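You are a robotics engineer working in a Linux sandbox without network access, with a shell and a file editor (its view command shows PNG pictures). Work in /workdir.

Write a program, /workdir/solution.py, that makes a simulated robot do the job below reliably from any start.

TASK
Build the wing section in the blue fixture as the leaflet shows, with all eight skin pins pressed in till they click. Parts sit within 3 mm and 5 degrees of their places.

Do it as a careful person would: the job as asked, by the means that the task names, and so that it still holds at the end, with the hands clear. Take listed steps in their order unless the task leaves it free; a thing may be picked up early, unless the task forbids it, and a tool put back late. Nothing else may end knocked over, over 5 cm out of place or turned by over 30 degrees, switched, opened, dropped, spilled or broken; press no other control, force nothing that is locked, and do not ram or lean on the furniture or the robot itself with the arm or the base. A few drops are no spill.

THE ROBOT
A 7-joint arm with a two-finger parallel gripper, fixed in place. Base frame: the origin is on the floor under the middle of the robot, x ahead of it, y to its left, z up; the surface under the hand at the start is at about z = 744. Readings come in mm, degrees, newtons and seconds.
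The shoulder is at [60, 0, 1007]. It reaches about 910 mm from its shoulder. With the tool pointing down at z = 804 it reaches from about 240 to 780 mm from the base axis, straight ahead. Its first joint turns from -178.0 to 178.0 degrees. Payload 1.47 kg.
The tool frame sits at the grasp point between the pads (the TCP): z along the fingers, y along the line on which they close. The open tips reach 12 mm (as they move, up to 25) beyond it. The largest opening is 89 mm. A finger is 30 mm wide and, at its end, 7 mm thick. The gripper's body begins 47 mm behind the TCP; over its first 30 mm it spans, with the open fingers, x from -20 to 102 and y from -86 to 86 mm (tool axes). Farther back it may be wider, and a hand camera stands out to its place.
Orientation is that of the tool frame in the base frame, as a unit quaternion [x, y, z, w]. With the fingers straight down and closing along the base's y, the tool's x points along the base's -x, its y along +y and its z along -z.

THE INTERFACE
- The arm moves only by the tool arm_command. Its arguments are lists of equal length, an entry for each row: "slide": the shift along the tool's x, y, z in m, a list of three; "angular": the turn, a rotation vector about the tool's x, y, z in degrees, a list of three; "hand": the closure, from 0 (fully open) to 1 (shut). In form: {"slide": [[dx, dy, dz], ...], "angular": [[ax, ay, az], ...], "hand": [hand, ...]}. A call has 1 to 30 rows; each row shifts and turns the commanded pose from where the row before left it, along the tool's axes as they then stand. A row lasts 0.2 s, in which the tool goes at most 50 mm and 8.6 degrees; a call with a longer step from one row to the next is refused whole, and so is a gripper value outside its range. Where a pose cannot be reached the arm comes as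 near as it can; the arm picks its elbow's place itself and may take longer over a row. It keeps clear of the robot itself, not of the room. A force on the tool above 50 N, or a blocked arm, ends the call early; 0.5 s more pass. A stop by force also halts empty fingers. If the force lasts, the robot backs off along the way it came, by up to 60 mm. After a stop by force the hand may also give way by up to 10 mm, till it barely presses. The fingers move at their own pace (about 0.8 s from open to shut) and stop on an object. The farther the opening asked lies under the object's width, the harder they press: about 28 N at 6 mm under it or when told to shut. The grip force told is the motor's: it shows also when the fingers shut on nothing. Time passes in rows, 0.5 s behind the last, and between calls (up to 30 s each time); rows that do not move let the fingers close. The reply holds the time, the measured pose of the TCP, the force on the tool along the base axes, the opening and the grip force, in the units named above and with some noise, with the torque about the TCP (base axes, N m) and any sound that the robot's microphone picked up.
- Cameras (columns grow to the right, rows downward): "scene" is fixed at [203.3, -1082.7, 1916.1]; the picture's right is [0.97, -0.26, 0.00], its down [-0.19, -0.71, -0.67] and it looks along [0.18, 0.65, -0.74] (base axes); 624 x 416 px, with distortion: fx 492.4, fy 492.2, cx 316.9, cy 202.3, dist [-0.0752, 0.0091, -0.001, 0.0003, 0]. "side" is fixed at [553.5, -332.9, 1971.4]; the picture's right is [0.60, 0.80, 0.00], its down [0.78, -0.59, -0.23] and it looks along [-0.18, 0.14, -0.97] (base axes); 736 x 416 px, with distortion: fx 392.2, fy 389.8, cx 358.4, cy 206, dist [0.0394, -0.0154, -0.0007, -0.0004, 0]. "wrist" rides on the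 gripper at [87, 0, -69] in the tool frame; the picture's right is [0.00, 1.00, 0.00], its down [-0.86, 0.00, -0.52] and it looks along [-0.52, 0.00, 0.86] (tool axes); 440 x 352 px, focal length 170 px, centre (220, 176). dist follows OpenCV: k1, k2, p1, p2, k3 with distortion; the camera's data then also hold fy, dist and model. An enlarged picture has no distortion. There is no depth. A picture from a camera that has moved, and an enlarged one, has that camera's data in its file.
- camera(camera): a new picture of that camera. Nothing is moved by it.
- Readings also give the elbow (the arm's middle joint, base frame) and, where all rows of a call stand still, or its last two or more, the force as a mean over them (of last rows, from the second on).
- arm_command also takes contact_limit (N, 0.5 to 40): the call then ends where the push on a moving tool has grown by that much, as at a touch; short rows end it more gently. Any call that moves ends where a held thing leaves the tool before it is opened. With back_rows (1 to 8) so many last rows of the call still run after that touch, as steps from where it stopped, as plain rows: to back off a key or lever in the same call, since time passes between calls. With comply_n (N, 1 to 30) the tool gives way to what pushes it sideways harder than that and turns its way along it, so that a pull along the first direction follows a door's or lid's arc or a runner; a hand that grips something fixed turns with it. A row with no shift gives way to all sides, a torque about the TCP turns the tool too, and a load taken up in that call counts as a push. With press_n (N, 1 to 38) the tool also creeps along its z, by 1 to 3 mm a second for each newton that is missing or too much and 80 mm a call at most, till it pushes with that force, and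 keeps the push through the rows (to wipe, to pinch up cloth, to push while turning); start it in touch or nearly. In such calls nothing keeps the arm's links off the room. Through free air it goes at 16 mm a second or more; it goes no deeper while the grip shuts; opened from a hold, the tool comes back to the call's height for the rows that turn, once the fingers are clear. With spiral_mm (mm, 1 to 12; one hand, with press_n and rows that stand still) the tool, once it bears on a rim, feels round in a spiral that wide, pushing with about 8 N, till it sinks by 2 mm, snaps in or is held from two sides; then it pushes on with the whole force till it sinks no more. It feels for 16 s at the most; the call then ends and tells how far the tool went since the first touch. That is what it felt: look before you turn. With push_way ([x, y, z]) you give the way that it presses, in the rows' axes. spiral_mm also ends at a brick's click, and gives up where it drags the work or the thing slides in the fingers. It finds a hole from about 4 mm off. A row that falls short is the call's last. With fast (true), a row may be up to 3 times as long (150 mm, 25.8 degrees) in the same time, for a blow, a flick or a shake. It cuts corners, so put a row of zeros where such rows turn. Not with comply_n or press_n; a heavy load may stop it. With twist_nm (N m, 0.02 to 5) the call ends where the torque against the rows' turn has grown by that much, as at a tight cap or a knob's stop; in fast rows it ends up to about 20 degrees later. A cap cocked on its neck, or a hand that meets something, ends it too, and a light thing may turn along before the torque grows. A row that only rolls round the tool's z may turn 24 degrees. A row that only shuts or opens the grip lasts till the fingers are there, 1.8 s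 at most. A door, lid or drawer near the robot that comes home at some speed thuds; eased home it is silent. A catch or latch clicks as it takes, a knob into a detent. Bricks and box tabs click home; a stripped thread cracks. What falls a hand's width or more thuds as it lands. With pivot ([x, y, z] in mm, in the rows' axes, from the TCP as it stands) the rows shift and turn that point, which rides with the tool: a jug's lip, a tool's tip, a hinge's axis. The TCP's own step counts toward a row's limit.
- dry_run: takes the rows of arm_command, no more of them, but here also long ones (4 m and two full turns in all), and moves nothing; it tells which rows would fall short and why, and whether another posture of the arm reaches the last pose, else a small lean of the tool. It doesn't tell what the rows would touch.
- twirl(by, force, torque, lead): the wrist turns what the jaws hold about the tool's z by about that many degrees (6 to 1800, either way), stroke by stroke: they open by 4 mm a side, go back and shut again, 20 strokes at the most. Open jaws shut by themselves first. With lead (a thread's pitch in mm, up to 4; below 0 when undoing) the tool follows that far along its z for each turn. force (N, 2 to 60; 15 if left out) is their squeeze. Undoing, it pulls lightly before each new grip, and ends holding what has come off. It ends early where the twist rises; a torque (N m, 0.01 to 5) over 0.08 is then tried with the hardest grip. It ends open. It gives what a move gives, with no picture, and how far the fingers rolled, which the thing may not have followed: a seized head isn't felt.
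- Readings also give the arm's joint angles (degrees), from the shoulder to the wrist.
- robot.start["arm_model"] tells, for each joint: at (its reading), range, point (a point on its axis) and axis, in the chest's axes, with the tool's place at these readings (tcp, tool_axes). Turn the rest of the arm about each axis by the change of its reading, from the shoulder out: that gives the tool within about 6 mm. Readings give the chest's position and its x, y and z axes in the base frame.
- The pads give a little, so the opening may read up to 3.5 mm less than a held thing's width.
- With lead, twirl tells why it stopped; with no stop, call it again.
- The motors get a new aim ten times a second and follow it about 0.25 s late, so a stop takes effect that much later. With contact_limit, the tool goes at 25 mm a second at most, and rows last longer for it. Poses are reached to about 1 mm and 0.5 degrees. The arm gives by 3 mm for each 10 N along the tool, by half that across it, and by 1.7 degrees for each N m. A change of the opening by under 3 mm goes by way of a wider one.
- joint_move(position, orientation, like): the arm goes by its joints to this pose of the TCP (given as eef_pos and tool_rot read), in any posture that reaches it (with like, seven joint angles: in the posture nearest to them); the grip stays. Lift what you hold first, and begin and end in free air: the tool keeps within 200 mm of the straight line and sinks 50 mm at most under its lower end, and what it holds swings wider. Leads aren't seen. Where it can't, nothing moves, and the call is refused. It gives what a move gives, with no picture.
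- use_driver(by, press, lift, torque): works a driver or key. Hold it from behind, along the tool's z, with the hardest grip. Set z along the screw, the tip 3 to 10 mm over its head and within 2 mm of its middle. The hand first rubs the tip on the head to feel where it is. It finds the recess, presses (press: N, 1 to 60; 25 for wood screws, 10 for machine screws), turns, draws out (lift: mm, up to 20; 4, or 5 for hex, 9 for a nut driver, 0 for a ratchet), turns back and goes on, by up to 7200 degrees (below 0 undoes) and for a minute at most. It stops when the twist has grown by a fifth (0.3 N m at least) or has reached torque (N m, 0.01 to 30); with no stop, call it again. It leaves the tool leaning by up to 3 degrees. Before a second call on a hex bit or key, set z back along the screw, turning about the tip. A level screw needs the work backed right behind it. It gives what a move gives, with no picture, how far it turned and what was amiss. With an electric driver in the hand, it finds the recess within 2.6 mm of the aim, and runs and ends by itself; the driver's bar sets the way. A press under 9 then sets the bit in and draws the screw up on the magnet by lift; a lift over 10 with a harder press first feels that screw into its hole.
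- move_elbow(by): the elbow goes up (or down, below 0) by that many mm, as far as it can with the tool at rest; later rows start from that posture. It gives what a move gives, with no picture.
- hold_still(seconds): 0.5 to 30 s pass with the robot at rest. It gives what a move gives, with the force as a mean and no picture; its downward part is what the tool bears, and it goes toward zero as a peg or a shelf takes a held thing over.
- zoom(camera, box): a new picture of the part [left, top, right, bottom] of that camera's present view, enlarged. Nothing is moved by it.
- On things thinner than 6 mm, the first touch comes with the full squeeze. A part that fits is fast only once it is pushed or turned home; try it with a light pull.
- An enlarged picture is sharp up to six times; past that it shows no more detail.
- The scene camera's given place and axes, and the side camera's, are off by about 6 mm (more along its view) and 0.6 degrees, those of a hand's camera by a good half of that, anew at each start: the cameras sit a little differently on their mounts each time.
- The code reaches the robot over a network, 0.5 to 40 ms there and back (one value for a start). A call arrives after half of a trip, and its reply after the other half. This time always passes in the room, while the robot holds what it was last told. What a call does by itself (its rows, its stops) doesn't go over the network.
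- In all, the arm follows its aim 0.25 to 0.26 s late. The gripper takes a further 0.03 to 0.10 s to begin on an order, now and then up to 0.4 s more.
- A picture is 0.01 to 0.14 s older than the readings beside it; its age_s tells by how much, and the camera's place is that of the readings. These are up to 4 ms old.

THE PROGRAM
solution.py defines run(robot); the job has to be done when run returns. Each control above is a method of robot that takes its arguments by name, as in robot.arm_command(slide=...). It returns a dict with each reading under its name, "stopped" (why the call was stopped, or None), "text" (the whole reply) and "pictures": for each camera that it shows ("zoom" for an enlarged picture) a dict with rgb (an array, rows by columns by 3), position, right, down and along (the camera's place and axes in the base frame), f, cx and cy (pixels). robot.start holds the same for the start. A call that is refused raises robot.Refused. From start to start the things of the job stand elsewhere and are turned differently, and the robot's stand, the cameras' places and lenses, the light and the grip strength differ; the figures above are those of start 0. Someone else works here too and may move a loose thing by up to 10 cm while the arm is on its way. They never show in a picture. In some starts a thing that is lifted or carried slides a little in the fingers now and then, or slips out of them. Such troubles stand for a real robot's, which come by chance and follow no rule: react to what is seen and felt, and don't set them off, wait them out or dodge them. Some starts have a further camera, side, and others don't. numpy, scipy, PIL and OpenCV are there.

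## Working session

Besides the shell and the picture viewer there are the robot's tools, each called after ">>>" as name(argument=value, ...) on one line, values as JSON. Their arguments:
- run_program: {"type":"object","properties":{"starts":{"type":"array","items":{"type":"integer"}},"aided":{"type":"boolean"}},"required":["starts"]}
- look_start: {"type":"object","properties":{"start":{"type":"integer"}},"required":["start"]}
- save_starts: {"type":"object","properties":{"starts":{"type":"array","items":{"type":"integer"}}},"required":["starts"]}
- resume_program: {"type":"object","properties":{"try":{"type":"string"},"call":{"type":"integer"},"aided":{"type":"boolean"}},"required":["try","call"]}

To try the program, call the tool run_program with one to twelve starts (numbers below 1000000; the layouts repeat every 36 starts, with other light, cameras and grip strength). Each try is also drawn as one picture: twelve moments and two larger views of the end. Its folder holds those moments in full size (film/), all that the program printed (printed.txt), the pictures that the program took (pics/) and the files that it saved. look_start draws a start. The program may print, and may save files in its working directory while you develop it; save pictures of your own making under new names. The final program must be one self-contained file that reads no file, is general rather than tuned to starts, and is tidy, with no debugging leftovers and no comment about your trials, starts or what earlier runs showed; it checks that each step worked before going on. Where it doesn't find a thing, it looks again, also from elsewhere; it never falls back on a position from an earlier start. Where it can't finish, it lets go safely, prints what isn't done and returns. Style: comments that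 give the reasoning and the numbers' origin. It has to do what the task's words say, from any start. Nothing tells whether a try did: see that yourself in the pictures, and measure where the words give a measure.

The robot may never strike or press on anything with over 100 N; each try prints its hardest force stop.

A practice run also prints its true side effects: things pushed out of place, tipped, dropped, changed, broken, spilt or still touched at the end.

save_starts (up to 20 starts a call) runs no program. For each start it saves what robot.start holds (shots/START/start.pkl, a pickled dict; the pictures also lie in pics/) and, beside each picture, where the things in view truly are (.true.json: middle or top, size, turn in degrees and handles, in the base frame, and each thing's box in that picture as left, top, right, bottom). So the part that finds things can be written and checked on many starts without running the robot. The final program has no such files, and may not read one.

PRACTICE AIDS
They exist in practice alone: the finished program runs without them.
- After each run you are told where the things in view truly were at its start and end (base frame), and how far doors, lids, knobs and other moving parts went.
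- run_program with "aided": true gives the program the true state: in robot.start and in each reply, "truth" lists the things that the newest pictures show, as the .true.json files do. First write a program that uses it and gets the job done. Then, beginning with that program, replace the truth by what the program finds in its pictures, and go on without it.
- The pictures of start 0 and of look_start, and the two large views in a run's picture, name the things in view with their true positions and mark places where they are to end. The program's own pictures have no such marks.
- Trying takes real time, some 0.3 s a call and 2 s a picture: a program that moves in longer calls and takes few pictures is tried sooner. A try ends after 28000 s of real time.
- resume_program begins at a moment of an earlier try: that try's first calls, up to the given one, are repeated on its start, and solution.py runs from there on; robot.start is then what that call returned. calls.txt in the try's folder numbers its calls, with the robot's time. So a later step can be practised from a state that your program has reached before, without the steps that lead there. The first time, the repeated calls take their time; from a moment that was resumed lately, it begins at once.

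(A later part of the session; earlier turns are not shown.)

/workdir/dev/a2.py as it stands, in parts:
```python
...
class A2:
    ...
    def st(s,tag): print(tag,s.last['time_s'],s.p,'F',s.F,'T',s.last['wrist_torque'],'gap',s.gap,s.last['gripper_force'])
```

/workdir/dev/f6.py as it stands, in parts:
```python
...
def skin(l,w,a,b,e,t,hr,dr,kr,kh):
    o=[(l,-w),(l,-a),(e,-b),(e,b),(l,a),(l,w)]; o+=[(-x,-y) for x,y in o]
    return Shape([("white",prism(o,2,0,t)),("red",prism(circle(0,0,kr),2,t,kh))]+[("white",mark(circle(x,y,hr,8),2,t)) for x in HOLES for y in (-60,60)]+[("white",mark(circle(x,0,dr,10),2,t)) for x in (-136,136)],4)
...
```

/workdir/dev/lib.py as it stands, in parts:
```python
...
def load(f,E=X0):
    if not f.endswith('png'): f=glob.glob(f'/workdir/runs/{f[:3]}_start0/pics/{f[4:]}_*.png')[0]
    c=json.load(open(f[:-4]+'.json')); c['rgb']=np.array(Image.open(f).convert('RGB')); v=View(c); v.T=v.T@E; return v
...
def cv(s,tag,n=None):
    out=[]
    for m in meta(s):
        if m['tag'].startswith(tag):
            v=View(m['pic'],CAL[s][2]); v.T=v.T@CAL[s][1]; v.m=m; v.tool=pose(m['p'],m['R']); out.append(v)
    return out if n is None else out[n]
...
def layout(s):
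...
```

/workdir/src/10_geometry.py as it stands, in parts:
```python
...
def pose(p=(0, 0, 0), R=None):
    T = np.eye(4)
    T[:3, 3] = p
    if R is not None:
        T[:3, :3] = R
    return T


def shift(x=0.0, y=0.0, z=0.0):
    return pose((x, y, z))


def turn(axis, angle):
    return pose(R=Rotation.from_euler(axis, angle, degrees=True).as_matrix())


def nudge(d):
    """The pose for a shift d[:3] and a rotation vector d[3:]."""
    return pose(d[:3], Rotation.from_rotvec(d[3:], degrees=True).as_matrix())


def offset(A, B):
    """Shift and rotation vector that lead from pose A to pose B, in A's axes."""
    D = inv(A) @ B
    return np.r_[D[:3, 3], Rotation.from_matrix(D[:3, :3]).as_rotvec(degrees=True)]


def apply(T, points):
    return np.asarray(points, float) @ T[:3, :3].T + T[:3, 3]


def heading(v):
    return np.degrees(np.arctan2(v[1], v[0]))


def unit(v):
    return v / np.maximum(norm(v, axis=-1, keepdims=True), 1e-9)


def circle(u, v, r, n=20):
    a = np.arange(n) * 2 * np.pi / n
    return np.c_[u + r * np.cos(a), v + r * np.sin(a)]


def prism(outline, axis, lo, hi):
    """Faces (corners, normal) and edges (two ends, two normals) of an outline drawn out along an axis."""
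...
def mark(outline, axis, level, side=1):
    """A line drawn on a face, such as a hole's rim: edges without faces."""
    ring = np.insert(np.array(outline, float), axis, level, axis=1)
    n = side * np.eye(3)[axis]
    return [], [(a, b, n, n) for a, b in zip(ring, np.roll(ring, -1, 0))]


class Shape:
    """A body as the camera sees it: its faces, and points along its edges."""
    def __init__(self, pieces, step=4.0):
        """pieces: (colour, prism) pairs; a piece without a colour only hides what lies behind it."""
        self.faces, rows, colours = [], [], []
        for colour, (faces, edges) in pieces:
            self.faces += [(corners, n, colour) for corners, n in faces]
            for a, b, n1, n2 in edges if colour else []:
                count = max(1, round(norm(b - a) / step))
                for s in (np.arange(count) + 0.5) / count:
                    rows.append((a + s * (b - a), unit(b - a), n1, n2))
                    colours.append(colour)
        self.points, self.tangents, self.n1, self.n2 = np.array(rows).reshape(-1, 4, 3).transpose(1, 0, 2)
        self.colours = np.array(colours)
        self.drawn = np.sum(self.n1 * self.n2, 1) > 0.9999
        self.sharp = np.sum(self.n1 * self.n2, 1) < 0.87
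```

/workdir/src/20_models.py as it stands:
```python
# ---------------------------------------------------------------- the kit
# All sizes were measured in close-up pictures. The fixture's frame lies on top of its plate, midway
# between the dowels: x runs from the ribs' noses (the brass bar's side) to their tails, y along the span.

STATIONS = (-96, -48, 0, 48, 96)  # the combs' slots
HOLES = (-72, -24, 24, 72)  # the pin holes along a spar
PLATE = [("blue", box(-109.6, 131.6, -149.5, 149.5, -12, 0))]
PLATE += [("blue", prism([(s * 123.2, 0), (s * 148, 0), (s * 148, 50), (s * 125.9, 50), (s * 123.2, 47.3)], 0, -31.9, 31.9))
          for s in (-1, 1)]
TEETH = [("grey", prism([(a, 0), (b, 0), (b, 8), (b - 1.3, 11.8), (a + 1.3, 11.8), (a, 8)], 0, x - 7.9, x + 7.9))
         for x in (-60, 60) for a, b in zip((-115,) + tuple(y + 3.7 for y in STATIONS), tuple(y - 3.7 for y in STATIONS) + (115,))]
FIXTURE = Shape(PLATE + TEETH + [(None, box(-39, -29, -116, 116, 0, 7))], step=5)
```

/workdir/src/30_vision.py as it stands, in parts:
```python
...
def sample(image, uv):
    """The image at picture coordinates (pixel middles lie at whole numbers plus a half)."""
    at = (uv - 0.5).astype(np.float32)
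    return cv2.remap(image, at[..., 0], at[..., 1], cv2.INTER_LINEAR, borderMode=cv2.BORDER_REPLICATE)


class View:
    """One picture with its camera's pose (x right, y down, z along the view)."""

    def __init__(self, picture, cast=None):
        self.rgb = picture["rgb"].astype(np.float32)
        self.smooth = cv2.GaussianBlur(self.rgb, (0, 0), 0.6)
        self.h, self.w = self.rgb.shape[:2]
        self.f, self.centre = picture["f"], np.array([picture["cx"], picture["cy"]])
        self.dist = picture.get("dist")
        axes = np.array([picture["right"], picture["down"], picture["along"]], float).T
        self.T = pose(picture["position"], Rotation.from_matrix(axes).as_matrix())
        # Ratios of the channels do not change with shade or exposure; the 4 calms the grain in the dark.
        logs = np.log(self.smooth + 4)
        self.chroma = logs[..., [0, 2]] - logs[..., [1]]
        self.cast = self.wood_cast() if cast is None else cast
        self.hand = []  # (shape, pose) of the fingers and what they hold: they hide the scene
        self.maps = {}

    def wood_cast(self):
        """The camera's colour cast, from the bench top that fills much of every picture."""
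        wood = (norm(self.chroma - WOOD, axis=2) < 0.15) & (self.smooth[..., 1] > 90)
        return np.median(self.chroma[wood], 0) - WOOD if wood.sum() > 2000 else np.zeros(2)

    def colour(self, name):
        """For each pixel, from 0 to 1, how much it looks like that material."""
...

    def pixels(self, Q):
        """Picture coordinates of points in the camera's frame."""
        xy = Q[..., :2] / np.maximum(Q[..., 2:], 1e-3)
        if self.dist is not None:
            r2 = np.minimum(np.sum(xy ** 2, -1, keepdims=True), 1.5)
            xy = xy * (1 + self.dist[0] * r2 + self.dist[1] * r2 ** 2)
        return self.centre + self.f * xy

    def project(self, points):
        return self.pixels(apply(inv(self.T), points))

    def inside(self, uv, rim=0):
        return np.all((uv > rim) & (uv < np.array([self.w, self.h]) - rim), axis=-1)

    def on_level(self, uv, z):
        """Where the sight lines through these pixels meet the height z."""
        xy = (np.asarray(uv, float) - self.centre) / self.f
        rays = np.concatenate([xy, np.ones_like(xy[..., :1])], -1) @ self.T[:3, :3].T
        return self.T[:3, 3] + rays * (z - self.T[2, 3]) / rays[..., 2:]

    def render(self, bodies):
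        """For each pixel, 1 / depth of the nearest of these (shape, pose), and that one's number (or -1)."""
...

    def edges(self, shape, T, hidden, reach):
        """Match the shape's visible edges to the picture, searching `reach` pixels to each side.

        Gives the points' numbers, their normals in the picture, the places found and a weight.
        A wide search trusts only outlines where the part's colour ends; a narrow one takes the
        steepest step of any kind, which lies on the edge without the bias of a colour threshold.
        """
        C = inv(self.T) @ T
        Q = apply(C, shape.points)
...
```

View /workdir/pics/s1.png

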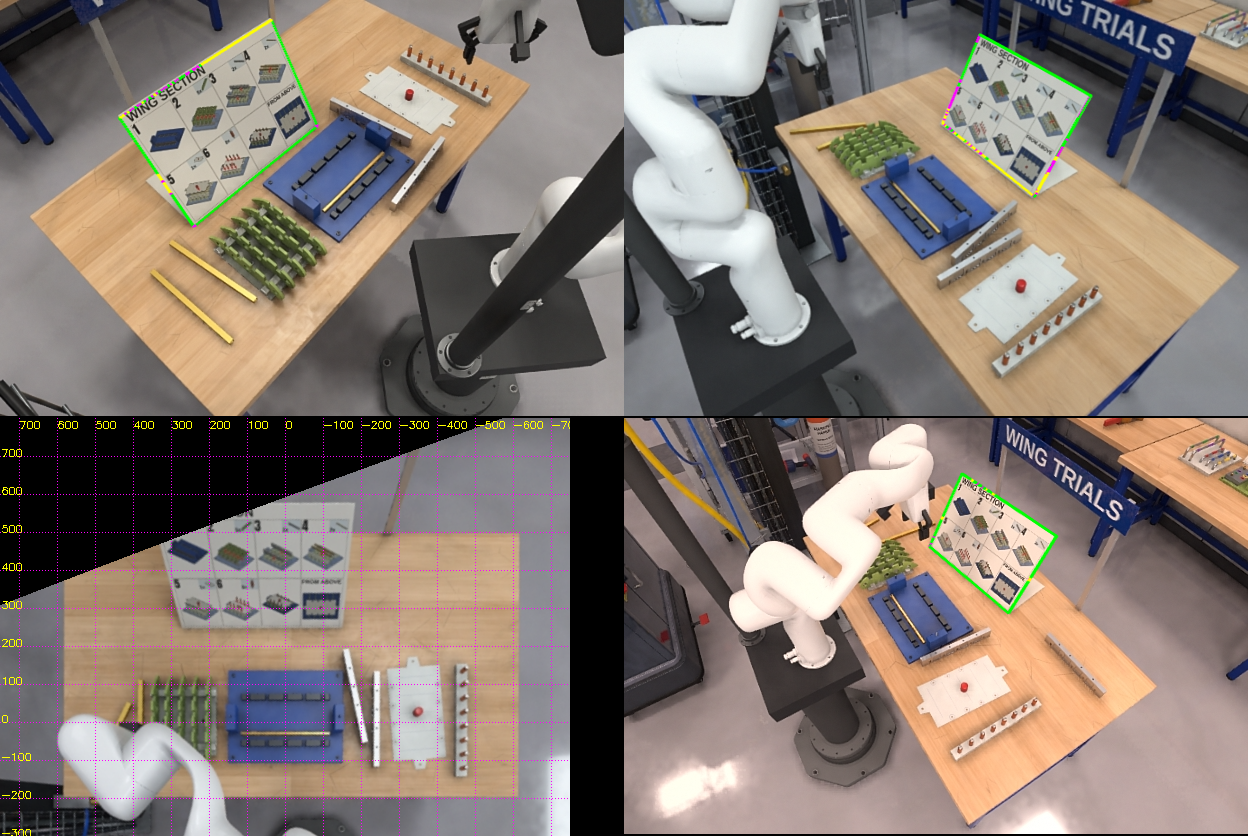

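```bash
cd /workdir && python3 -c "
import pickle; st=pickle.load(open('shots/0/start.pkl','rb')); print(st['arm_model']['range']); print(st['text'][:900])"
cat >> src/20_models.py <<'E'


def notch(x, half, floor):
    """A notch in a rib's top edge, with its lead-in chamfers, from tail to nose."""
    return [(x + half + 1.45, 50), (x + half, 48), (x + half, floor), (x - half, floor), (x - half, 48), (x - half - 1.45, 50)]


RIB_OUTLINE = ([(-102.8, 16), (-99.8, 6.7), (-94.6, 1.9), (-88, 0), (-39.6, 0), (-39.6, 8.7), (-28.4, 8.7), (-28.4, 0),
                (127.8, 0), (127.8, 5), (117, 17), (103, 29.5), (85.6, 42.2)]
               + notch(60, 7.5, 32) + notch(20, 6.4, 38) + notch(-20, 6.4, 38) + notch(-60, 7.5, 32)
               + [(-81.7, 45.8), (-94, 36.9), (-100.8, 25.8)])
RIB_HOLES = ((-84, 20.7, 8.4), (0, 21, 10.3), (39, 21, 10.3), (90, 17, 8.4))
RIB_BODY = [("green", prism(RIB_OUTLINE, 1, -2.95, 2.95))]
RIB_BODY += [("green", mark(circle(*hole, n=12), 1, 2.95 * s, s)) for hole in RIB_HOLES for s in (-1, 1)]

SPAR_OUTLINE = [(-122, 36), (-122, 0)] + [(x + dx, z) for x in STATIONS for dx, z in ((-3.5, 0), (-3.5, 18), (3.5, 18), (3.5, 0))]
SPAR_OUTLINE += [(122, 0), (122, 36)]
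SPAR_BODY = [("grey", prism(SPAR_OUTLINE, 1, -7.05, 7.05))] + [("grey", mark(circle(x, 0, 2.5, 8), 2, 36)) for x in HOLES]

STRINGER_BODY = [("gold", box(-122, 122, -6, 6, -6, 6))]

SKIN_OUTLINE = [(s * x, s * y) for s in (-1, 1) for x, y in ((122, -69), (122, -18), (148, -12), (148, 12), (122, 18), (122, 69))]
SKIN_BODY = [("white", prism(SKIN_OUTLINE, 2, 0, 3)), ("red", prism(circle(0, 0, 10.9), 2, 3, 27))]
SKIN_BODY += [("white", mark(circle(x, y, 2.6, 8), 2, 3)) for x in HOLES for y in (-60, 60)]
SKIN_BODY += [("white", mark(circle(x, 0, 3.5, 10), 2, 3)) for x in (-136, 136)]

# A pin's origin is its shoulder, which ends up on the skin.
PIN_BODY = [("orange", prism(circle(0, 0, 5.95), 2, 0, 26)), (None, prism(circle(0, 0, 3, 8), 2, 26, 33.5)),
            ("grey", prism(circle(0, 0, 4.15, 12), 2, 33.5, 36.5)), ("grey", prism(circle(0, 0, 2.3, 12), 2, -10, 0)),
            (None, prism(circle(0, 0, 1, 4), 2, -14, -10))]

# The rib rack and the pin bar have their origins on the bench; SLOTS and SOCKETS are what stands in them.
SLOTS = [shift(0, y, 8) for y in (-68, -34, 0, 34, 68)]
RACK = Shape([("white", box(-79.6, 99.8, -83.9, 83.9, 0, 8))]
             + [("white", box(x - 7.9, x + 7.9, max(y - 13.5, -84), min(y + 13.5, 84), 8, 21.5))
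                for x in (-60, 80) for y in (-85, -51, -17, 17, 51, 85)])
SOCKETS = [shift(36 * (i - 3.5), 0, 20.3) for i in range(8)]
BAR = Shape([("white", box(-146, 146, -14, 14, 0, 20.3))])
DOWELS = Shape([(None, prism(circle(0, y, 3, 8), 2, 50, 64)) for y in (-136, 136)])
# The leaflet's board, 420 x 300, leans back by 30 degrees from its front edge (the origin).
STAND = Shape([("white", prism([(0, 0), (0, 5), (148, 266), (175, 266), (175, 0)], 1, -210, 210))], step=10)


def tip_depth(gap):
    """How far the finger tips reach beyond the TCP: they swing on 55 mm links, from 25 to 12 when wide open."""
    return np.sqrt(55 ** 2 - (gap / 2 - 8.85) ** 2) - 30


@lru_cache(maxsize=None)
def hand_shape(gap):
    """The gripper in the tool's frame: stepped fingers, their flaring links, the body, the camera and the wrist."""
    g, tip, wide = gap / 2, tip_depth(gap), 53 + 0.37 * gap
    pieces = [box(-38, 38, -wide, wide, -160, -47), box(-50, 50, -50, 50, -300, -160), box(38, 102, -45, 45, -100, -72)]
    for s in (-1, 1):
        finger = [(g, tip), (g + 7.5, tip), (g + 7.5, tip - 6), (g + 13.5, tip - 8), (g + 14, tip - 35),
                  (g + 18, tip - 48), (wide, -47), (g, -47)]
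        pieces.append(prism([(s * y, z) for y, z in finger], 0, -15.5, 15.5))
    return Shape([("black", piece) for piece in pieces], step=3)


def top_grip(x, floor, yaw, tilt, roll=0):
    """The tool's pose over a part: pads at x along it, their lowest corner at the height `floor`.

    The camera is on the part's +x side before the turn by yaw; a positive tilt points the fingers that way.
    """
    tips = shift(x, 0, floor + 15.5 * abs(np.sin(np.radians(tilt))))
    return turn("z", yaw) @ tips @ turn("y", -tilt) @ turn("x", 180 + roll) @ shift(0, 0, -25)


class Kind:
    """What the program knows about one sort of part."""

    def __init__(self, name, body, colour, width, grips, seats, turns, lead, early=0.0, step=3.0):
        self.name, self.shape, self.colour = name, Shape(body, step), colour
        self.width = width  # between the pads
        self.seats = seats  # in the fixture's frame
        self.turns = [turn("z", a) for a in turns]  # turns that leave it the same
        self.lead = lead  # from first meeting its guides to its seat
        self.early = early  # it stands by itself this far above its seat and can be pushed home from there
        self.bottom = self.shape.points[:, 2].min()
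        # Tilted grips reach farther, but are used only where an upright one will not do.
        self.grips = [(top_grip(x, floor, yaw, tilt), cost + abs(tilt) / 8)
                      for x, floor, yaw, cost in grips for tilt in (0, 10, -10, 20, -20, 30, -30)]


LENGTHWISE = turn("z", 90)
RIB = Kind("rib", RIB_BODY, "green", 6,
           [(s * x, 24, 90 - 90 * s, abs(x - 5) / 15 + (s < 0)) for x in (5, -15, 25, -35, 45) for s in (1, -1)],
           [shift(0, y, 0) for y in STATIONS], (0,), lead=12)
# At 24 mm from the middle the fingers go down between two ribs and the camera sees the part's end.
SPAR = Kind("spar", SPAR_BODY, "grey", 14,
            [(x, floor, yaw, abs(x) / 25 + 0.5 * (x < 20) + (floor - 10) / 10) for x in range(-72, 73, 12)
             for floor in (10, 19) for yaw in (0, 180)],
            [shift(x, 0, 14) @ LENGTHWISE for x in (60, -60)], (0, 180), lead=36, early=20)
STRINGER = Kind("stringer", STRINGER_BODY, "gold", 12,
                [(x, -3.5, yaw, abs(x) / 25 + 2 * (x < 20)) for x in (-72, -24, 18, 24, 30, 66, 72, 78) for yaw in (0, 180)],
                [shift(x, 0, 44) @ LENGTHWISE for x in (20, -20)], (0, 180), lead=12)
SKIN = Kind("skin", SKIN_BODY, "white", 22, [(0, 7, yaw, 0.5 * (yaw % 180 > 0)) for yaw in range(0, 360, 30)],
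            [shift(0, 0, 50) @ LENGTHWISE], (0, 180), lead=14, step=4)
PIN = Kind("pin", PIN_BODY, "orange", 12, [(0, 5, yaw, 0) for yaw in range(0, 360, 45)],
           [shift(x, y, 53) for y in HOLES[::-1] for x in (60, -60)], range(0, 360, 90), lead=14, step=1.5)
STEPS = (RIB, SPAR, STRINGER, SKIN, PIN)  # the leaflet's order
E
cat > src/00_head.py <<'E'
from functools import lru_cache

import cv2
import numpy as np
from numpy.linalg import inv, norm
from scipy.spatial.transform import Rotation

E
python3 - <<'E'
s=open('/workdir/src/30_vision.py').read()
a=s.index('class View:'); b=s.index('    def pixels('); c=s.index('    def edges(')
cam='''class Camera:
    """A camera at the pose T (x right, y down, z along the view)."""

    def __init__(self, T, f, centre, w, h, dist=None):
        self.T, self.f, self.centre, self.w, self.h, self.dist = T, f, np.array(centre), w, h, dist

'''+s[b:c].rstrip()+'\n\n\n'
view=s[a:b].replace('class View:','class View(Camera):').replace('One picture with its camera\'s pose (x right, y down, z along the view).','One picture with its camera.')
i=view.index('        self.h, self.w ='); j=view.index('        # Ratios')
view=view[:i]+'''        axes = np.array([picture["right"], picture["down"], picture["along"]], float).T
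        super().__init__(pose(picture["position"], Rotation.from_matrix(axes).as_matrix()), picture["f"],
                         (picture["cx"], picture["cy"]), self.rgb.shape[1], self.rgb.shape[0], picture.get("dist"))
'''+view[j:]
s=s[:a]+cam+view+s[c:]
s+='''

def level_map(views, colour, grid, z, known=()):
    """How much each cell of a level plane looks like that colour, as a mean over the views that see it.

    A thing at that height shows at the same cells in all views, others are smeared out.
    """
    v, u = np.mgrid[:grid.h, :grid.w] + 0.5
    points = grid.on_level(np.stack([u, v], -1), z)
    total, seen = np.zeros((2, grid.h, grid.w), np.float32)
    for view in views:
        Q = apply(inv(view.T), points)
        uv = view.pixels(Q)
        near = cv2.dilate(view.render(list(known) + view.hand)[0], np.ones((3, 3)))
        in_view = view.inside(uv) & (Q[..., 2] > 0) & (sample(near, uv) * Q[..., 2] < 1)
        total += in_view * sample(view.colour(colour) * (near == 0), uv)
        seen += in_view
    return total / np.maximum(seen, 1)


def best_places(field, grid, z, outlines, count, half_turn=True):
    """The poses at which these outlines, turned about the vertical, best cover the field and little around them."""
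    cell = grid.T[2, 3] / grid.f
    r = int(max(norm(o, axis=1).max() for o in outlines) / cell) + 7
    best, best_yaw = np.full(field.shape, -1, np.float32), np.zeros(field.shape)
    for yaw in np.arange(0, 180 if half_turn else 360, min(15, 180 / r)):
        inner = np.zeros((2 * r + 1, 2 * r + 1), np.uint8)
        for outline in outlines:
            xy = np.array(outline) @ turn("z", yaw)[:2, :2].T @ grid.T[:2, :2] / cell + r
            cv2.fillPoly(inner, [np.round(xy * 16).astype(np.int32)], 1, shift=4)
        around = cv2.dilate(inner, cv2.getStructuringElement(cv2.MORPH_ELLIPSE, (11, 11))) - inner
        kernel = (inner / inner.sum() - around / around.sum()).astype(np.float32)
        score = cv2.filter2D(field, -1, kernel, borderType=cv2.BORDER_CONSTANT)
        best_yaw[score > best] = yaw
        best = np.maximum(best, score)
    places = []
    while len(places) < count and best.max() > 0.1:
        v, u = np.unravel_index(np.argmax(best), best.shape)
        T = pose(grid.on_level([u + 0.5, v + 0.5], z)) @ turn("z", best_yaw[v, u])
        places.append(T)
        rub = cv2.convexHull(np.concatenate(outlines).astype(np.float32))[:, 0]
        uv = grid.project(apply(T, np.c_[rub, np.zeros(len(rub))]))
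        cv2.fillPoly(best, [uv.astype(np.int32)], -1)
        cv2.polylines(best, [uv.astype(np.int32)], True, -1, 5)
    return places


def from_above(T, x0, x1, y0, y1, cell):
    """A camera so far overhead that its pixels are a square grid on this part of the level frame T."""
    far = 1e6
    w, h = int((x1 - x0) / cell), int((y1 - y0) / cell)
    return Camera(T @ shift((x0 + x1) / 2, (y0 + y1) / 2, far) @ turn("x", 180), far / cell, (w / 2, h / 2), w, h)


def rectangle(x, y):
    return np.array([(-x, -y), (x, -y), (x, y), (-x, y)], float)


class Relief:
    """The heights of everything on the bench. The hand comes straight down, so this tells all it can meet."""

    def __init__(self, bodies, bench):
        self.grid = from_above(bench, -400, 700, -800, 800, 1)
        near = self.grid.render(bodies)[0].astype(float)
        heights = np.where(near > 0, self.grid.T[2, 3] - 1 / np.maximum(near, 1e-9), 0)
        self.grown = {0: np.maximum(heights, bench[2, 3]).astype(np.float32)}
        self.to_grid = inv(self.grid.T)

    def room(self, points, margin):
        """How far these points could still sink with `margin` to spare sideways (below 0: they are too low)."""
        if margin not in self.grown:
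            disc = cv2.getStructuringElement(cv2.MORPH_ELLIPSE, (2 * margin + 1,) * 2)
            self.grown[margin] = cv2.dilate(self.grown[0], disc)
        uv = np.clip(self.grid.pixels(apply(self.to_grid, points)), 0, (self.grid.w - 1, self.grid.h - 1)).astype(int)
        return np.min(points[:, 2] - self.grown[margin][uv[:, 1], uv[:, 0]])
'''
open('/workdir/src/30_vision.py','w').write(s)
E
cat > src/40_arm.py <<'E'
# ---------------------------------------------------------------- the arm

FULL_GAP = 88.7  # what the open fingers read


class Setback(Exception):
    """A step went wrong in a way that a fresh look and another try may put right."""


class Arm:
    """The robot's controls in terms of poses.

    The commanded pose (aim) is tracked apart from the measured one: the joints stop up to 0.7 mm to
    either side of it, and feeding that back would only add the errors up.
    """

    def __init__(self, robot):
        self.robot = robot
        start, model = robot.start, robot.start["arm_model"]
        chest = pose(start["chest position"], np.array(start["chest axes"], float).T)
        self.zero, self.limits = np.array(model["at"]), np.array(model["range"])
        self.pivots, self.axes = apply(chest, model["point"]), unit(np.array(model["axis"]) @ chest[:3, :3].T)
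        self.home = chest @ pose(model["tcp"], Rotation.from_matrix(np.array(model["tool_axes"]).T).as_matrix())
        self.note(start)
        self.aim, self.closure = self.T, float(np.clip(1 - self.gap / FULL_GAP, 0, 1))

    def note(self, reply):
        self.T = pose(reply["eef_pos"], Rotation.from_quat(reply["tool_rot"]).as_matrix())
        self.force, self.gap = np.array(reply["contact_force"]), reply["finger_gap"]
        self.joints, self.stopped, self.text = np.array(reply["joint angles"]), reply["stopped"], reply["text"]
        devnote(self, reply)  #DEV

    def forward(self, joints):
        """The tool's pose at these joint angles, with each joint's axis and a point on it."""
        turns = Rotation.from_rotvec(self.axes * (joints - self.zero)[:, None], degrees=True).as_matrix()
        T, axes, pivots = np.eye(4), [], []
        for R, axis, pivot in zip(turns, self.axes, self.pivots):
            axes.append(T[:3, :3] @ axis)
            pivots.append(apply(T, pivot))
            T = T @ pose(pivot - R @ pivot, R)
        return T @ self.home, np.array(axes), np.array(pivots)

    def outward(self, p):
        """The level direction from the first joint to this point."""
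        return unit((p - self.pivots[0]) * (1, 1, 0))

    def posture(self, T):
        """Joint angles for a pose with the elbow straight up (third joint at 0), or None if out of reach."""
        azimuth = heading(self.outward(T[:3, 3]))
        q = np.array([azimuth, 0, 0, 80, 0, 80, azimuth - heading(T[:3, 1]) - 90])
        free = [0, 1, 3, 4, 5, 6]
        for _ in range(30):
            at, axes, pivots = self.forward(q)
            error = np.r_[T[:3, 3] - at[:3, 3], 200 * Rotation.from_matrix(T[:3, :3] @ at[:3, :3].T).as_rotvec()]
            if abs(error).max() < 0.5:
                q[6] = (q[6] + 180) % 360 - 180
                return q
            J = np.c_[np.cross(axes, at[:3, 3] - pivots), 200 * axes].T[:, free]
            step = np.degrees(np.linalg.solve(J.T @ J + 100 * np.eye(6), J.T @ error))
            q[free] += step * min(1, 20 / abs(step).max())
            q[:6] = np.clip(q[:6], self.limits[:6, 0] + 3, self.limits[:6, 1] - 3)
        return None

    def reaches(self, T):
        """Within reach with 20 mm to spare (the model is good to 6), and not folded up against the robot."""
        out = self.outward(T[:3, 3])
        wrist = apply(T, (0, 0, -250)) - self.pivots[0]
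        return wrist @ out > 170 and self.posture(pose(20 * out) @ T) is not None

    def nearest(self, q, to):
        """The same posture with the last joint turned the short way, as far as its range allows."""
        q = q.copy()
        short = to[6] + (q[6] - to[6] + 180) % 360 - 180
        if self.limits[6, 0] + 30 < short < self.limits[6, 1] - 30:
            q[6] = short
        return q

    def swing(self, T, q):
        """Go by the joints; this also brings the elbow back up and makes the aim exact again."""
        self.note(self.robot.joint_move(position=T[:3, 3].tolist(), orientation=Rotation.from_matrix(T[:3, :3]).as_quat().tolist(),
                                        like=q.tolist()))
        self.aim = self.T if self.stopped else T

    def move(self, T, step=25.0, **options):
        """Go in a straight line, `step` mm or 5 degrees a row. Tells whether it got there."""
        start, d = self.aim, offset(self.aim, T)
        n = max(1, int(np.ceil(max(norm(d[:3]) / step, norm(d[3:]) / 5))))
        slide = [(nudge(d * i / n)[:3, :3].T @ d[:3] / n / 1000).tolist() for i in range(n)]
        for i in range(0, n, 30):
            rows = slide[i:i + 30]
            self.note(self.robot.arm_command(slide=rows, angular=[(d[3:] / n).tolist()] * len(rows),
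                                             hand=[self.closure] * len(rows), **options))
            if self.stopped:
                break
        if not self.stopped:
            self.aim = T
        elif "contact" in self.stopped and "contact_limit" in options:  # the aim stays on the line
            line = T[:3, 3] - start[:3, 3]
            self.aim = start @ nudge(d * np.clip((self.T[:3, 3] - start[:3, 3]) @ line / max(line @ line, 1e-9), 0, 1))
        else:
            self.aim = self.T
        return not self.stopped

    def rise(self, dz, **options):
        return self.move(shift(z=dz) @ self.aim, **options)

    def fingers(self, gap):
        """Set the opening; 0 grips with full force."""
        closure = float(np.clip(1 - gap / FULL_GAP, 0, 1))
        if closure != self.closure:
            self.closure = closure
            self.note(self.robot.arm_command(slide=[[0, 0, 0]], angular=[[0, 0, 0]], hand=[closure]))

    def wait(self, seconds):
        self.note(self.robot.hold_still(seconds=seconds))
E
grep -h -i "stopped\|contact" runs/009_start4/printed.txt runs/008_start9/printed.txt runs/007_start0/printed.txt | cut -c1-260 | sort | uniq | awk 'NR%6==0' | head -8
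```

```text
[[-175.0, 175.0], [-116.0, 118.0], [-175.0, 175.0], [-3.0, 181.0], [-175.0, 175.0], [-95.0, 178.0], [-175.0, 175.0]]
time_s: 0.0
eef_pos: [385.6, 109.9, 1103.5]
tool_rot: [-0.001, 1.0, 0.0, 0.0]
contact_force: [0.0, -0.3, 0.3]
wrist_torque: [0.01, 0.0, -0.02]
finger_gap: 88.7
gripper_force: 0.0
joint angles: [60.6, -31.1, -30.1, 118.5, -15.0, 89.0, -145.7]
elbow: [30.2, -111.9, 1280.4]
chest position: [-0.0, -0.1, 1007.0]
chest axes: [[1.0, 0.0, 0.0], [0.0, 1.0, 0.0], [0.0, 0.0, 1.0]]
   TEXT 210.1 ['stops so far: 3, the hardest at 58 N', "stopped in row 5: the force on the tool changed by as much as was asked; the commanded pose now lies on the row's line, as far along as the tool got"] ['stops so far', 'stopped in row 5']
   TEXT 92.5 ['stopped in row 5: the held thing left the tool; the commanded pose is now the measured one'] ['stopped in row 5']
```

```bash
cd /workdir && python3 - <<'E'
s=open('src/40_arm.py').read()
a=s.index('    def nearest('); b=s.index('    def swing(')
s=s[:a]+s[b:]
s=s.replace('''                q[6] = (q[6] + 180) % 360 - 180
                return q
''','''                q[6] = (q[6] + 180) % 360 - 180
                return q if self.limits[6, 0] + 6 < q[6] < self.limits[6, 1] - 6 else None
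''').replace('''        elif "contact" in self.stopped and "contact_limit" in options:  # the aim stays on the line''','''        elif "row's line" in self.text:  # a touch that was asked for leaves the aim on the line''')
open('src/40_arm.py','w').write(s)
E
cat > src/50_scene.py <<'E'
# ---------------------------------------------------------------- what is where

BENCH_Z = 744  # the task's figure for the surface; the fixture's fit then measures it
CAMERA_AT = np.array([87.0, 0, -69])  # the hand camera in the tool's frame, from the task
MOUNT_SLACK = (4, 4, 6, 0.6, 0.6, 0.6)  # how far off its stated place it may sit (mm, degrees)
ON_BENCH = (10, 10, 0.3, 0.1, 0.1, 5)  # how a thing that lies flat may differ from where it was last seen


class GiveUp(Exception):
    """The job can't be finished."""


class Part:
    def __init__(self, kind, T):
        self.kind, self.T = kind, T
        self.seat = None  # its seat in the fixture, once it is known to sit there


class Scene:
    """The hand camera and the model of the bench that is built from its pictures."""

    def __init__(self, robot, arm):
        self.robot, self.arm = robot, arm
        first = View(robot.start["pictures"]["wrist"])
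        self.mount = inv(arm.T) @ first.T  # the camera as stated, in the tool's frame
        self.bias = np.zeros(3)  # between the camera's stated place and the tool's readings, in the base frame
        self.eye = np.eye(4)  # the camera as it really sits, against its stated pose
        self.cast = None
        self.pairs = []
        self.fixture = self.bench = self.rack = self.bar = self.stand = None
        self.parts = []
        self.held = None  # the part in the fingers
        self.grip = None  # its pose in the tool's frame

    # ---- pictures

    def picture(self, of=None):
        """A picture from the hand camera, enlarged on the points `of` if there are any."""
        if of is None:
            shot = self.robot.camera(camera="wrist")["pictures"]["wrist"]
        else:
            wide = self.robot.start["pictures"]["wrist"]
            size = np.array(wide["rgb"].shape[1::-1])
            uv = Camera(self.arm.T @ self.mount @ self.eye, wide["f"], (wide["cx"], wide["cy"]), *size).project(of)
            lo, hi = np.clip(uv.min(0) - 12, 0, size), np.clip(uv.max(0) + 12, 0, size)
            half = size / 2 * np.clip(np.max((hi - lo) / size), 0.25, 1)
            middle = np.clip((lo + hi) / 2, half, size - half)
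            shot = self.robot.zoom(camera="wrist", box=np.r_[middle - half, middle + half].round().astype(int).tolist())["pictures"]["zoom"]
        view = View(shot, self.cast)
        view.stated = view.T
        self.pairs.append((self.arm.T, view.stated))
        self.place_view(view)
        devpic(self, view, shot)  #DEV
        return view

    def place_view(self, view):
        view.T = pose(-self.bias) @ view.stated @ self.eye
        view.tool = pose(-self.bias) @ view.stated @ inv(self.mount)
        view.hand = [(hand_shape(round(self.arm.gap)), view.tool)]

    def viewpoint(self, target, distance, yaw, pitch, above=14):
        """A tool pose whose camera sees the target from that far, `above` degrees over the picture's middle.

        The camera's side of the hand points to the heading yaw, and pitch tips the fingers that way.
        """
        R = (turn("z", yaw) @ turn("y", -pitch) @ turn("x", 180))[:3, :3]
        sight = self.mount[:3, :3] @ (0, -np.sin(np.radians(above)), np.cos(np.radians(above)))
        return pose(target - R @ (CAMERA_AT + distance * sight), R)

    # ---- the model

    def bodies(self, without=()):
        fixed = [(FIXTURE, self.fixture), (DOWELS, self.fixture), (RACK, self.rack), (BAR, self.bar), (STAND, self.stand)]
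        loose = [(p.kind.shape, p.T) for p in self.parts if p is not self.held and p not in without and p.T is not None]
        return [(shape, T) for shape, T in fixed if T is not None] + loose

    def relief(self, without=()):
        return Relief(self.bodies(without), self.bench)

    def fixture_guesses(self, views, around, reach, count):
        """Poses at which a blue plate of the fixture's size shows in the views."""
        grid = from_above(pose((around[0], around[1], 0)), -reach, reach, -reach, reach, 6)
        z = BENCH_Z + 12
        places = best_places(level_map(views, "blue", grid, z), grid, z, [rectangle(120, 149)], count)
        return [T @ shift(-11) if T[:3, 0] @ self.arm.outward(T[:3, 3]) > 0 else T @ turn("z", 180) @ shift(-11) for T in places]

    def confirm_fixture(self, view, near):
        """The fixture's pose if it is in this view. Only the combs and posts tell which way round it is."""
        tries = []
        for guess in self.fixture_guesses([view], near, 400, 1):
            for T in (guess, guess @ shift(22) @ turn("z", 180)):
                T = fit(Shape(PLATE, 5), T, [view], (15, 15, 15, 1, 1, 4), search=(8, 5, 4))[0]
                tries.append(fit(FIXTURE, T, [view], (5, 5, 5, 1, 1, 2), search=(2.5, 2.5))[:2])
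        T, share = max(tries, key=lambda t: t[1], default=(None, 0))
        devlog('confirm', [round(t[1], 2) for t in tries])  #DEV
        return pose(T[:3, 3]) @ turn("z", heading(T[:, 0])) if share > 0.55 else None

    def calibrate(self, views):
        """Fit the fixture's pose and the camera's seat on its mount together, and tie the camera to the tool's readings.

        Views from far apart fix the camera's turn; views with the hand turned and tipped fix its shift.
        """
        free = (20, 20, 15, 0, 0, 4)
        T, _, first = fit(Shape(PLATE, 5), self.fixture, views, free, search=(10, 6, 4, 2.5), eye=MOUNT_SLACK)
        T, share, second = fit(FIXTURE, T, views, free, search=(2.5,) * 4, eye=MOUNT_SLACK)
        self.eye = self.eye @ first @ second
        # stated place = reading + bias + R @ mount; the last three rows lean on the task's figures where the poses say little.
        A = np.vstack([np.c_[tool[:3, :3], np.eye(3)] for tool, _ in self.pairs] + [0.3 * np.eye(3, 6)])
        b = np.concatenate([stated[:3, 3] - tool[:3, 3] for tool, stated in self.pairs] + [0.3 * CAMERA_AT])
        solution = np.linalg.lstsq(A, b, rcond=None)[0]
        turned = Rotation.from_matrix([tool[:3, :3].T @ stated[:3, :3] for tool, stated in self.pairs]).mean()
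        self.fixture = pose(self.bias - solution[3:]) @ T
        self.bench = self.fixture @ shift(z=-12)
        self.mount, self.bias = pose(solution[:3], turned.as_matrix()), solution[3:]
        self.cast = np.median([view.wood_cast() for view in views], 0)
        for view in views:
            self.place_view(view)
            view.cast, view.maps = self.cast, {}
        devlog('calib', self.fixture[:3, 3], heading(self.fixture[:, 0]), share, offset(np.eye(4), self.eye), solution)  #DEV
        return share

    def search(self, views, shape, colour, outlines, height, rests, count=3, region=None, free=ON_BENCH, without=()):
        """Find a shape by its colour and outline at some height over the bench.

        rests: its possible poses relative to the outline. Gives (share, pose) pairs, the best first.
        """
        grid = from_above(*(region or (self.bench, -260, 560, -680, 660)), 2.5)
        z, known, found = self.bench[2, 3] + height, self.bodies(without), []
        for place in best_places(level_map(views, colour, grid, z, known), grid, z, outlines, count):
            near = sorted(views, key=lambda v: norm(v.T[:3, 3] - place[:3, 3]) + 1e3 * ~v.inside(v.project(place[:3, 3]), 20))[:3]
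            for rest in rests:
                T, share, _ = fit(shape, place @ shift(z=-height) @ rest, near, free, known, search=(5, 2.5, 2.5))
                found.append((share, T))
        devlog('search', colour, [(round(s, 2), apply(inv(self.fixture), T[:3, 3]).round()) for s, T in found])  #DEV
        return sorted(found, key=lambda f: -f[0])
E
cat > dev/devtools.py <<'E'
# ---- dev only
import pickle
np.set_printoptions(suppress=True,linewidth=220,precision=2)
DEV=dict(t=0,n=0,f=None,pics=[])
def devlog(*a):
    s=' '.join(('%.2f'%x if isinstance(x,float) else str(x)) for x in a).replace('np.float64','').replace('array','')
    if DEV.get('echo'): print(s); return
    if DEV['f'] is None: DEV['f']=open('log.txt','w')
    DEV['f'].write('%.1f %s\n'%(DEV['t'],s)); DEV['f'].flush()
def devnote(arm,r):
    DEV['t']=r['time_s']; DEV['truth']=r.get('truth')
    skip=('time_s','eef_pos','tool_rot','contact_force','wrist_torque','finger_gap','gripper_force','joint angles','elbow','chest position','chest axes',"joints allow a turn about the tool's z of",'mean force','stops so far')
    ex=[l for l in r['text'].split('\n') if l.split(':')[0] not in skip and 'as much as was asked' not in l]
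    if ex: devlog('   TEXT',ex)
def devpic(scene,view,shot):
    DEV['n']+=1
    if scene.fixture is not None:
        pickle.dump(dict(t=DEV['t'],shot={k:v for k,v in shot.items() if k!='rgb'},T=view.T,tool=view.tool,gap=scene.arm.gap,cast=view.cast,fixture=scene.fixture,rack=scene.rack,bar=scene.bar,stand=scene.stand,
          parts=[(p.kind.name,p.T,p.seat is not None,p is scene.held) for p in scene.parts],grip=scene.grip,mount=scene.mount,eye=scene.eye,bias=scene.bias,n=DEV['n']),open('views.pkl','ab'))
E
sed -i 's#glob.glob(./workdir/src/\[0-4\]\*.py.)): exec(compile(open(f).read(),f,.exec.))#glob.glob("/workdir/src/*.py"))+["/workdir/dev/devtools.py"]: exec(compile(open(f).read(),f,"exec"))\nDEV["echo"]=True#' dev/lib.py; head -4 dev/lib.py
cat >> src/50_scene.py <<'E'

    def find_stand(self, views):
        """The leaflet's stand, by its white front edge: the one tall thing near the work."""
        region = (self.bench, 140, 560, -500, 600)
        rests = [turn("z", a) @ shift(-15) for a in (0, 180)]
        found = self.search(views, STAND, "white", [rectangle(15, 210)], 4, rests, 4, region)
        found = [(share, T) for share, T in found if T[:3, 0] @ self.bench[:3, 0] > 0 and share > 0.35]
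        self.stand = found[0][1] if found else None

    def find_holders(self, views):
        """The rack with its ribs and the bar with its pins, each fitted as one body."""
        if self.rack is None:
            loaded = combine([(RACK, np.eye(4))] + [(RIB.shape, T) for T in SLOTS])
            rests = [turn("z", a) @ shift(-12.5) for a in (0, 180)]
            for share, T in self.search(views, loaded, "green", [rectangle(112, 75)], 35, rests, 1)[:1]:
                if share > 0.45:
                    self.rack = T
                    self.parts += [Part(RIB, T @ slot) for slot in SLOTS]
        if self.bar is None:
            loaded = combine([(BAR, np.eye(4))] + [(PIN.shape, T) for T in SOCKETS])
            dots = [circle(T[0, 3], 0, 7) for T in SOCKETS]
            for share, T in self.search(views, loaded, "orange", dots, 33, [np.eye(4)], 1)[:1]:
                if share > 0.45:
                    self.bar = T
                    self.parts += [Part(PIN, T @ socket) for socket in SOCKETS]

    def find_loose(self, views):
        """The skin, the stringers and the spars where they lie on the bench; each hides from the next search."""
        for kind, outline, height, rest in ((SKIN, np.array(SKIN_OUTLINE, float), 3, 0), (STRINGER, rectangle(122, 6), 8, 6),
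                                            (SPAR, rectangle(122, 7), 36, 0)):
            missing = len(kind.seats) - sum(p.kind is kind for p in self.parts)
            for share, T in self.search(views, kind.shape, kind.colour, [outline], height, [shift(z=rest)], 3 * missing):
                twin = any(p.kind is kind and abs(offset(p.T, T)[1]) < 10 and norm(offset(p.T, T)[:3]) < 200 for p in self.parts)
                if missing and share > 0.5 and not twin:
                    self.parts.append(Part(kind, T))
                    missing -= 1
E
cat >> src/10_geometry.py <<'E'


def combine(bodies):
    """One shape out of several (shape, pose)."""
    whole = Shape([])
    for shape, T in bodies:
        R = T[:3, :3]
        whole.faces += [(apply(T, corners), R @ n, colour) for corners, n, colour in shape.faces]
        moved = dict(points=apply(T, shape.points), tangents=shape.tangents @ R.T, n1=shape.n1 @ R.T, n2=shape.n2 @ R.T,
                     colours=shape.colours, drawn=shape.drawn, sharp=shape.sharp)
        for name, values in moved.items():
            setattr(whole, name, np.concatenate([getattr(whole, name), values]))
    return whole
E
sed -i 's/self.colours = np.array(colours)/self.colours = np.array(colours, str)/' src/10_geometry.py
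cat >> dev/lib.py <<'E'
class FakeRobot:
    def __init__(s,n): s.start=pickle.load(open(f'/workdir/shots/{n}/start.pkl','rb'))
def fake(n):
    r=FakeRobot(n); a=Arm(r); return r,a,Scene(r,a)
E
cat > dev/t1.py <<'E'
exec(open('dev/lib.py').read())
for s in range(20):
    r,a,sc=fake(s); T,yaw,th=layout(s); t=time.time(); V=[View(p) for p in r.start['pictures'].values()]
    V[1].hand=[(hand_shape(89),a.T)]
    o=[]
    for use in (V,V[:2],V[:1]):
        G=sc.fixture_guesses(use,(400,0),650,3); o.append(offset(T,G[0])[[0,1,5]].round())
    print(s,*o,round(time.time()-t,1))
for s in (1,2,4,7,8,13):
    r,a,sc=fake(s); sc.fixture=CAL[s][0]; sc.bench=sc.fixture@shift(z=-12); V=cv(s,'survey')+cv(s,'calib'); t=time.time()
    for v in V: v.hand=[(hand_shape(89),v.tool)]
    sc.find_stand(V); sc.find_holders(V); sc.find_loose(V); print(s,len(sc.parts),sc.stand is not None and offset(sc.bench,sc.stand),time.time()-t)
E
python3 dev/t1.py 2>&1 | cut -c1-330
```

```text
import glob,pickle,time,sys
for f in sorted(glob.glob("/workdir/src/*.py"))+["/workdir/dev/devtools.py"]: exec(compile(open(f).read(),f,"exec"))
DEV["echo"]=True
from PIL import Image
0 [-3. -3.  0.] [-3. -3.  0.] [-9. -9.  0.] 1.4
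1 [-5.  2. -2.] [-5.  2. -2.] [-1. -3.  2.] 1.6
2 [-5. -4.  0.] [-11.   2.   0.] [-17.  -4.   0.] 1.6
3 [-3. -2.  0.] [ -3. -19.   0.] [ -9. -25.   0.] 1.6
4 [-4.  1.  2.] [-8.  7. -2.] [-4. 11. -2.] 1.3
5 [-3. -4.  0.] [-3.  2.  0.] [-3. -4.  0.] 1.2
6 [-1. -4.  0.] [-1. -4.  0.] [ -7. -16.   0.] 1.2
7 [-5. -4.  0.] [ 1. -4.  0.] [ 1. -4.  0.] 1.2
8 [-3.  1.  0.] [-3. -5.  0.] [-9. -5.  0.] 1.2
9 [ 1. -4.  0.] [ 1. -4.  0.] [ 1. -4.  0.] 1.3
10 [1. 6. 0.] [ 1. 12.  0.] [ 1. 12.  0.] 1.4
11 [ 8.  4. -2.] [ 4. -0. -2.] [ 8.  4. -2.] 1.3
12 [-5.  2. -2.] [-9. -3.  2.] [-9. -3. -2.] 1.4
13 [-7. -6.  0.] [-7. -6.  0.] [-19. -12.   0.] 1.5
14 [1. 4. 2.] [1. 4. 2.] [ 1. 22. -2.] 1.4
15 [-11.  -7.   0.] [-11. -13.   0.] [-11. -19.   0.] 1.4
16 [1. 3. 0.] [1. 3. 0.] [1. 3. 0.] 1.5
17 [-5. -1.  2.] [-5. -9. -2.] [ -0. -13.  -2.] 1.6
18 [-3. -7.  0.] [ 3. -7.  0.] [  9. -13.   0.] 1.5
19 [-5.  2.  0.] [-5.  2.  0.] [-5.  2.  0.] 1.7
search white [((0.53), ([165., 127., -12.])), ((0.19), ([194., 124., -12.])), (0.0, ([257.,  94., -12.])), (0.0, ([286.,  88., -12.])), ((0.14), ([236., 126., -12.])), (0.0, ([266., 126., -12.])), ((0.21), ([ 149., -185.,  -12.])), ((0.14), ([ 173., -187.,  -12.]))]
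search green [((0.51), ([-10., 231., -12.])), ((0.25), ([ 10., 232., -12.]))]
search orange [((0.7), ([  -0., -457.,  -12.]))]
search white [((0.93), ([  34., -328.,  -12.])), ((0.05), ([133., 625., -12.])), ((0.15), ([-199., -158.,  -12.]))]
search gold [((1.0), ([ 55., 385.,  -6.])), ((0.79), ([ 29., 470.,  -6.])), ((0.57), ([184., 401.,  -6.])), ((0.39), ([162., 474.,  -6.])), ((0.34), ([-104.,  464.,   -6.])), ((0.44), ([-84., 368.,  -6.]))]
search grey [((0.83), ([  54., -174.,  -12.])), ((0.73), ([-137., -120.,  -12.])), (0.0, ([121., 651., -12.])), (0.0, ([ 124., -671.,  -12.])), (0.0, ([-136., -671.,  -12.])), ((0.4), ([ 26., 342., -12.]))]
1 18 [165.12 126.75   0.     0.    -0.    -1.98] 25.889935731887817
search white [((0.57), ([240.,  25., -12.])), (0.0, ([269.,  27., -12.])), ((0.5), ([ 256., -193.,  -12.])), (0.0, ([ 286., -190.,  -12.])), (0.0, ([225., 244., -12.])), (0.0, ([251., 245., -12.])), (0.0, ([289., 136., -12.])), ((0.19), ([260., 141., -12.]))]
search green [((0.51), ([-10., 231., -12.])), ((0.23), ([  9., 232., -12.]))]
search orange [((0.68), ([  -0., -457.,  -12.]))]
search white [((0.91), ([ -10., -333.,  -12.])), ((0.04), ([138., 626., -12.])), ((0.06), ([-116., -644.,  -12.]))]
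search gold [((0.96), ([ 84., 392.,  -6.])), ((0.66), ([ 18., 493.,  -6.])), ((0.43), ([-43., 409.,  -6.])), ((0.35), ([-99., 531.,  -6.])), ((0.65), ([219., 374.,  -6.])), ((0.31), ([147., 451.,  -6.]))]
search grey [((0.66), ([ -16., -225.,  -12.])), ((0.77), ([ -54., -174.,  -12.])), (0.0, ([124., 651., -12.])), (0.0, ([-136., -671.,  -12.])), (0.0, ([ 124., -671.,  -12.])), ((0.07), ([ -9., 655., -12.]))]
2 18 [240.39  24.68   0.    -0.     0.     4.27] 26.527055978775024
search white [((0.51), ([237., -32., -12.])), (0.0, ([264., -31., -12.])), ((0.2), ([253.,  54., -12.])), (0.0, ([284.,  47., -12.])), ((0.3), ([ 261., -104.,  -12.])), (0.0, ([293., -98., -12.])), (0.0, ([ 246., -252.,  -12.])), (0.0, ([ 276., -251.,  -12.]))]
search green [((0.46), ([-10., 231., -12.])), ((0.2), ([  9., 231., -12.]))]
search orange []
search white [((0.9), ([ -29., -351.,  -12.])), ((0.05), ([147., 625., -12.])), (0.0, ([-134., -636.,  -12.]))]
search gold [((0.81), ([-40., 403.,  -6.])), ((0.61), ([-23., 477.,  -6.])), ((0.45), ([ 86., 374.,  -6.])), ((0.25), ([-152.,  463.,   -6.])), ((0.31), ([111., 490.,  -6.])), ((0.26), ([-170.,  433.,   -6.]))]
search grey [((0.68), ([  28., -176.,  -12.])), ((0.63), ([ -42., -231.,  -12.])), ((0.4), ([ 20., 342., -12.])), ((0.41), ([ -17., -454.,  -12.])), (0.0, ([131., 651., -12.])), (0.0, ([ 131., -671.,  -12.]))]
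4 10 [236.79 -31.76   0.    -0.    -0.     3.7 ] 22.751778841018677
search white [((0.53), ([204.,  32., -12.])), ((0.13), ([236.,  36., -12.])), ((0.17), ([233., -17., -12.])), (0.0, ([261.,  -9., -12.])), ((0.31), ([ 233., -187.,  -12.])), ((0.09), ([ 249., -182.,  -12.])), (0.0, ([283.,  80., -12.])), (0.0, ([254.,  87., -12.]))]
search green [((0.45), ([-10., 231., -12.])), ((0.19), ([  6., 232., -12.]))]
search orange []
search white [((0.96), ([ 131., -332.,  -12.])), (0.0, ([149., 619., -12.])), (0.0, ([-131., -639.,  -12.]))]
search gold [((0.78), ([ -5., 412.,  -6.])), ((0.53), ([-43., 489.,  -6.])), ((0.31), ([-139.,  411.,   -6.])), ((0.28), ([ 83., 509.,  -6.])), ((0.38), ([126., 410.,  -6.])), ((0.18), ([-170.,  469.,   -6.]))]
search grey [((0.62), ([   3., -232.,  -12.])), ((0.32), ([ -4., 315., -12.])), ((0.77), ([ -28., -182.,  -12.])), (0.0, ([134., 651., -12.])), (0.0, ([-136., -671.,  -12.])), (0.0, ([ 131., -671.,  -12.]))]
7 5 [203.53  32.24   0.03  -0.04  -0.     8.67] 18.636582851409912
search white [((0.57), ([245.,  50., -12.])), (0.0, ([271.,  53., -12.])), (0.0, ([ 274., -169.,  -12.])), (0.0, ([ 304., -164.,  -12.])), (0.0, ([279., 166., -12.])), ((0.28), ([246., 167., -12.])), (0.0, ([303., 168., -12.])), (0.0, ([274., 174., -12.]))]
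search green [((0.52), ([-10., 231., -12.])), ((0.24), ([  9., 232., -12.]))]
search orange [((0.67), ([   0., -456.,  -12.]))]
search white [((0.88), ([ -11., -307.,  -12.])), ((0.05), ([142., 628., -12.])), (0.0, ([-134., -646.,  -12.]))]
search gold [((0.71), ([-10., 490.,  -6.])), ((0.86), ([145., 379.,  -6.])), ((0.91), ([281., 373.,  -6.])), ((0.37), ([-130.,  463.,   -6.])), ((0.31), ([118., 519.,  -6.])), ((0.36), ([ 14., 383.,  -6.]))]
search grey [((0.75), ([  44., -180.,  -12.])), (0.0, ([131., 651., -12.])), (0.0, ([-136., -671.,  -12.])), (0.0, ([ 134., -671.,  -12.])), ((0.07), ([125., 582., -12.])), ((0.05), ([-70., 651., -12.]))]
8 17 [244.55  49.74   0.    -0.     0.     8.8 ] 23.813509225845337
search white [((0.57), ([249.,  60., -12.])), (0.0, ([276.,  61., -12.])), ((0.38), ([ 250., -160.,  -12.])), (0.0, ([ 284., -158.,  -12.])), (0.0, ([301., 173., -12.])), (0.0, ([272., 179., -12.])), (0.0, ([246., 281., -12.])), (0.0, ([276., 281., -12.]))]
search green [((0.52), ([-10., 231., -12.])), ((0.25), ([  9., 232., -12.]))]
search orange [((0.71), ([  -0., -457.,  -12.]))]
search white [((0.95), ([  22., -344.,  -12.])), ((0.07), ([134., 627., -12.])), (0.0, ([-134., -646.,  -12.]))]
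search gold [((0.97), ([-15., 379.,  -6.])), ((0.8), ([-63., 460.,  -6.])), ((0.6), ([-190.,  518.,   -6.])), ((0.5), ([ 56., 403.,  -6.])), ((0.43), ([-145.,  380.,   -6.])), ((0.45), ([121., 379.,  -6.]))]
search grey [((0.64), ([  -0., -234.,  -12.])), ((0.74), ([  60., -179.,  -12.])), (0.0, ([129., 651., -12.])), (0.0, ([-136., -671.,  -12.])), (0.0, ([ 129., -671.,  -12.])), ((0.04), ([-78., 653., -12.]))]
13 18 [249.46  59.82   0.    -0.     0.     0.19] 24.659444570541382
```

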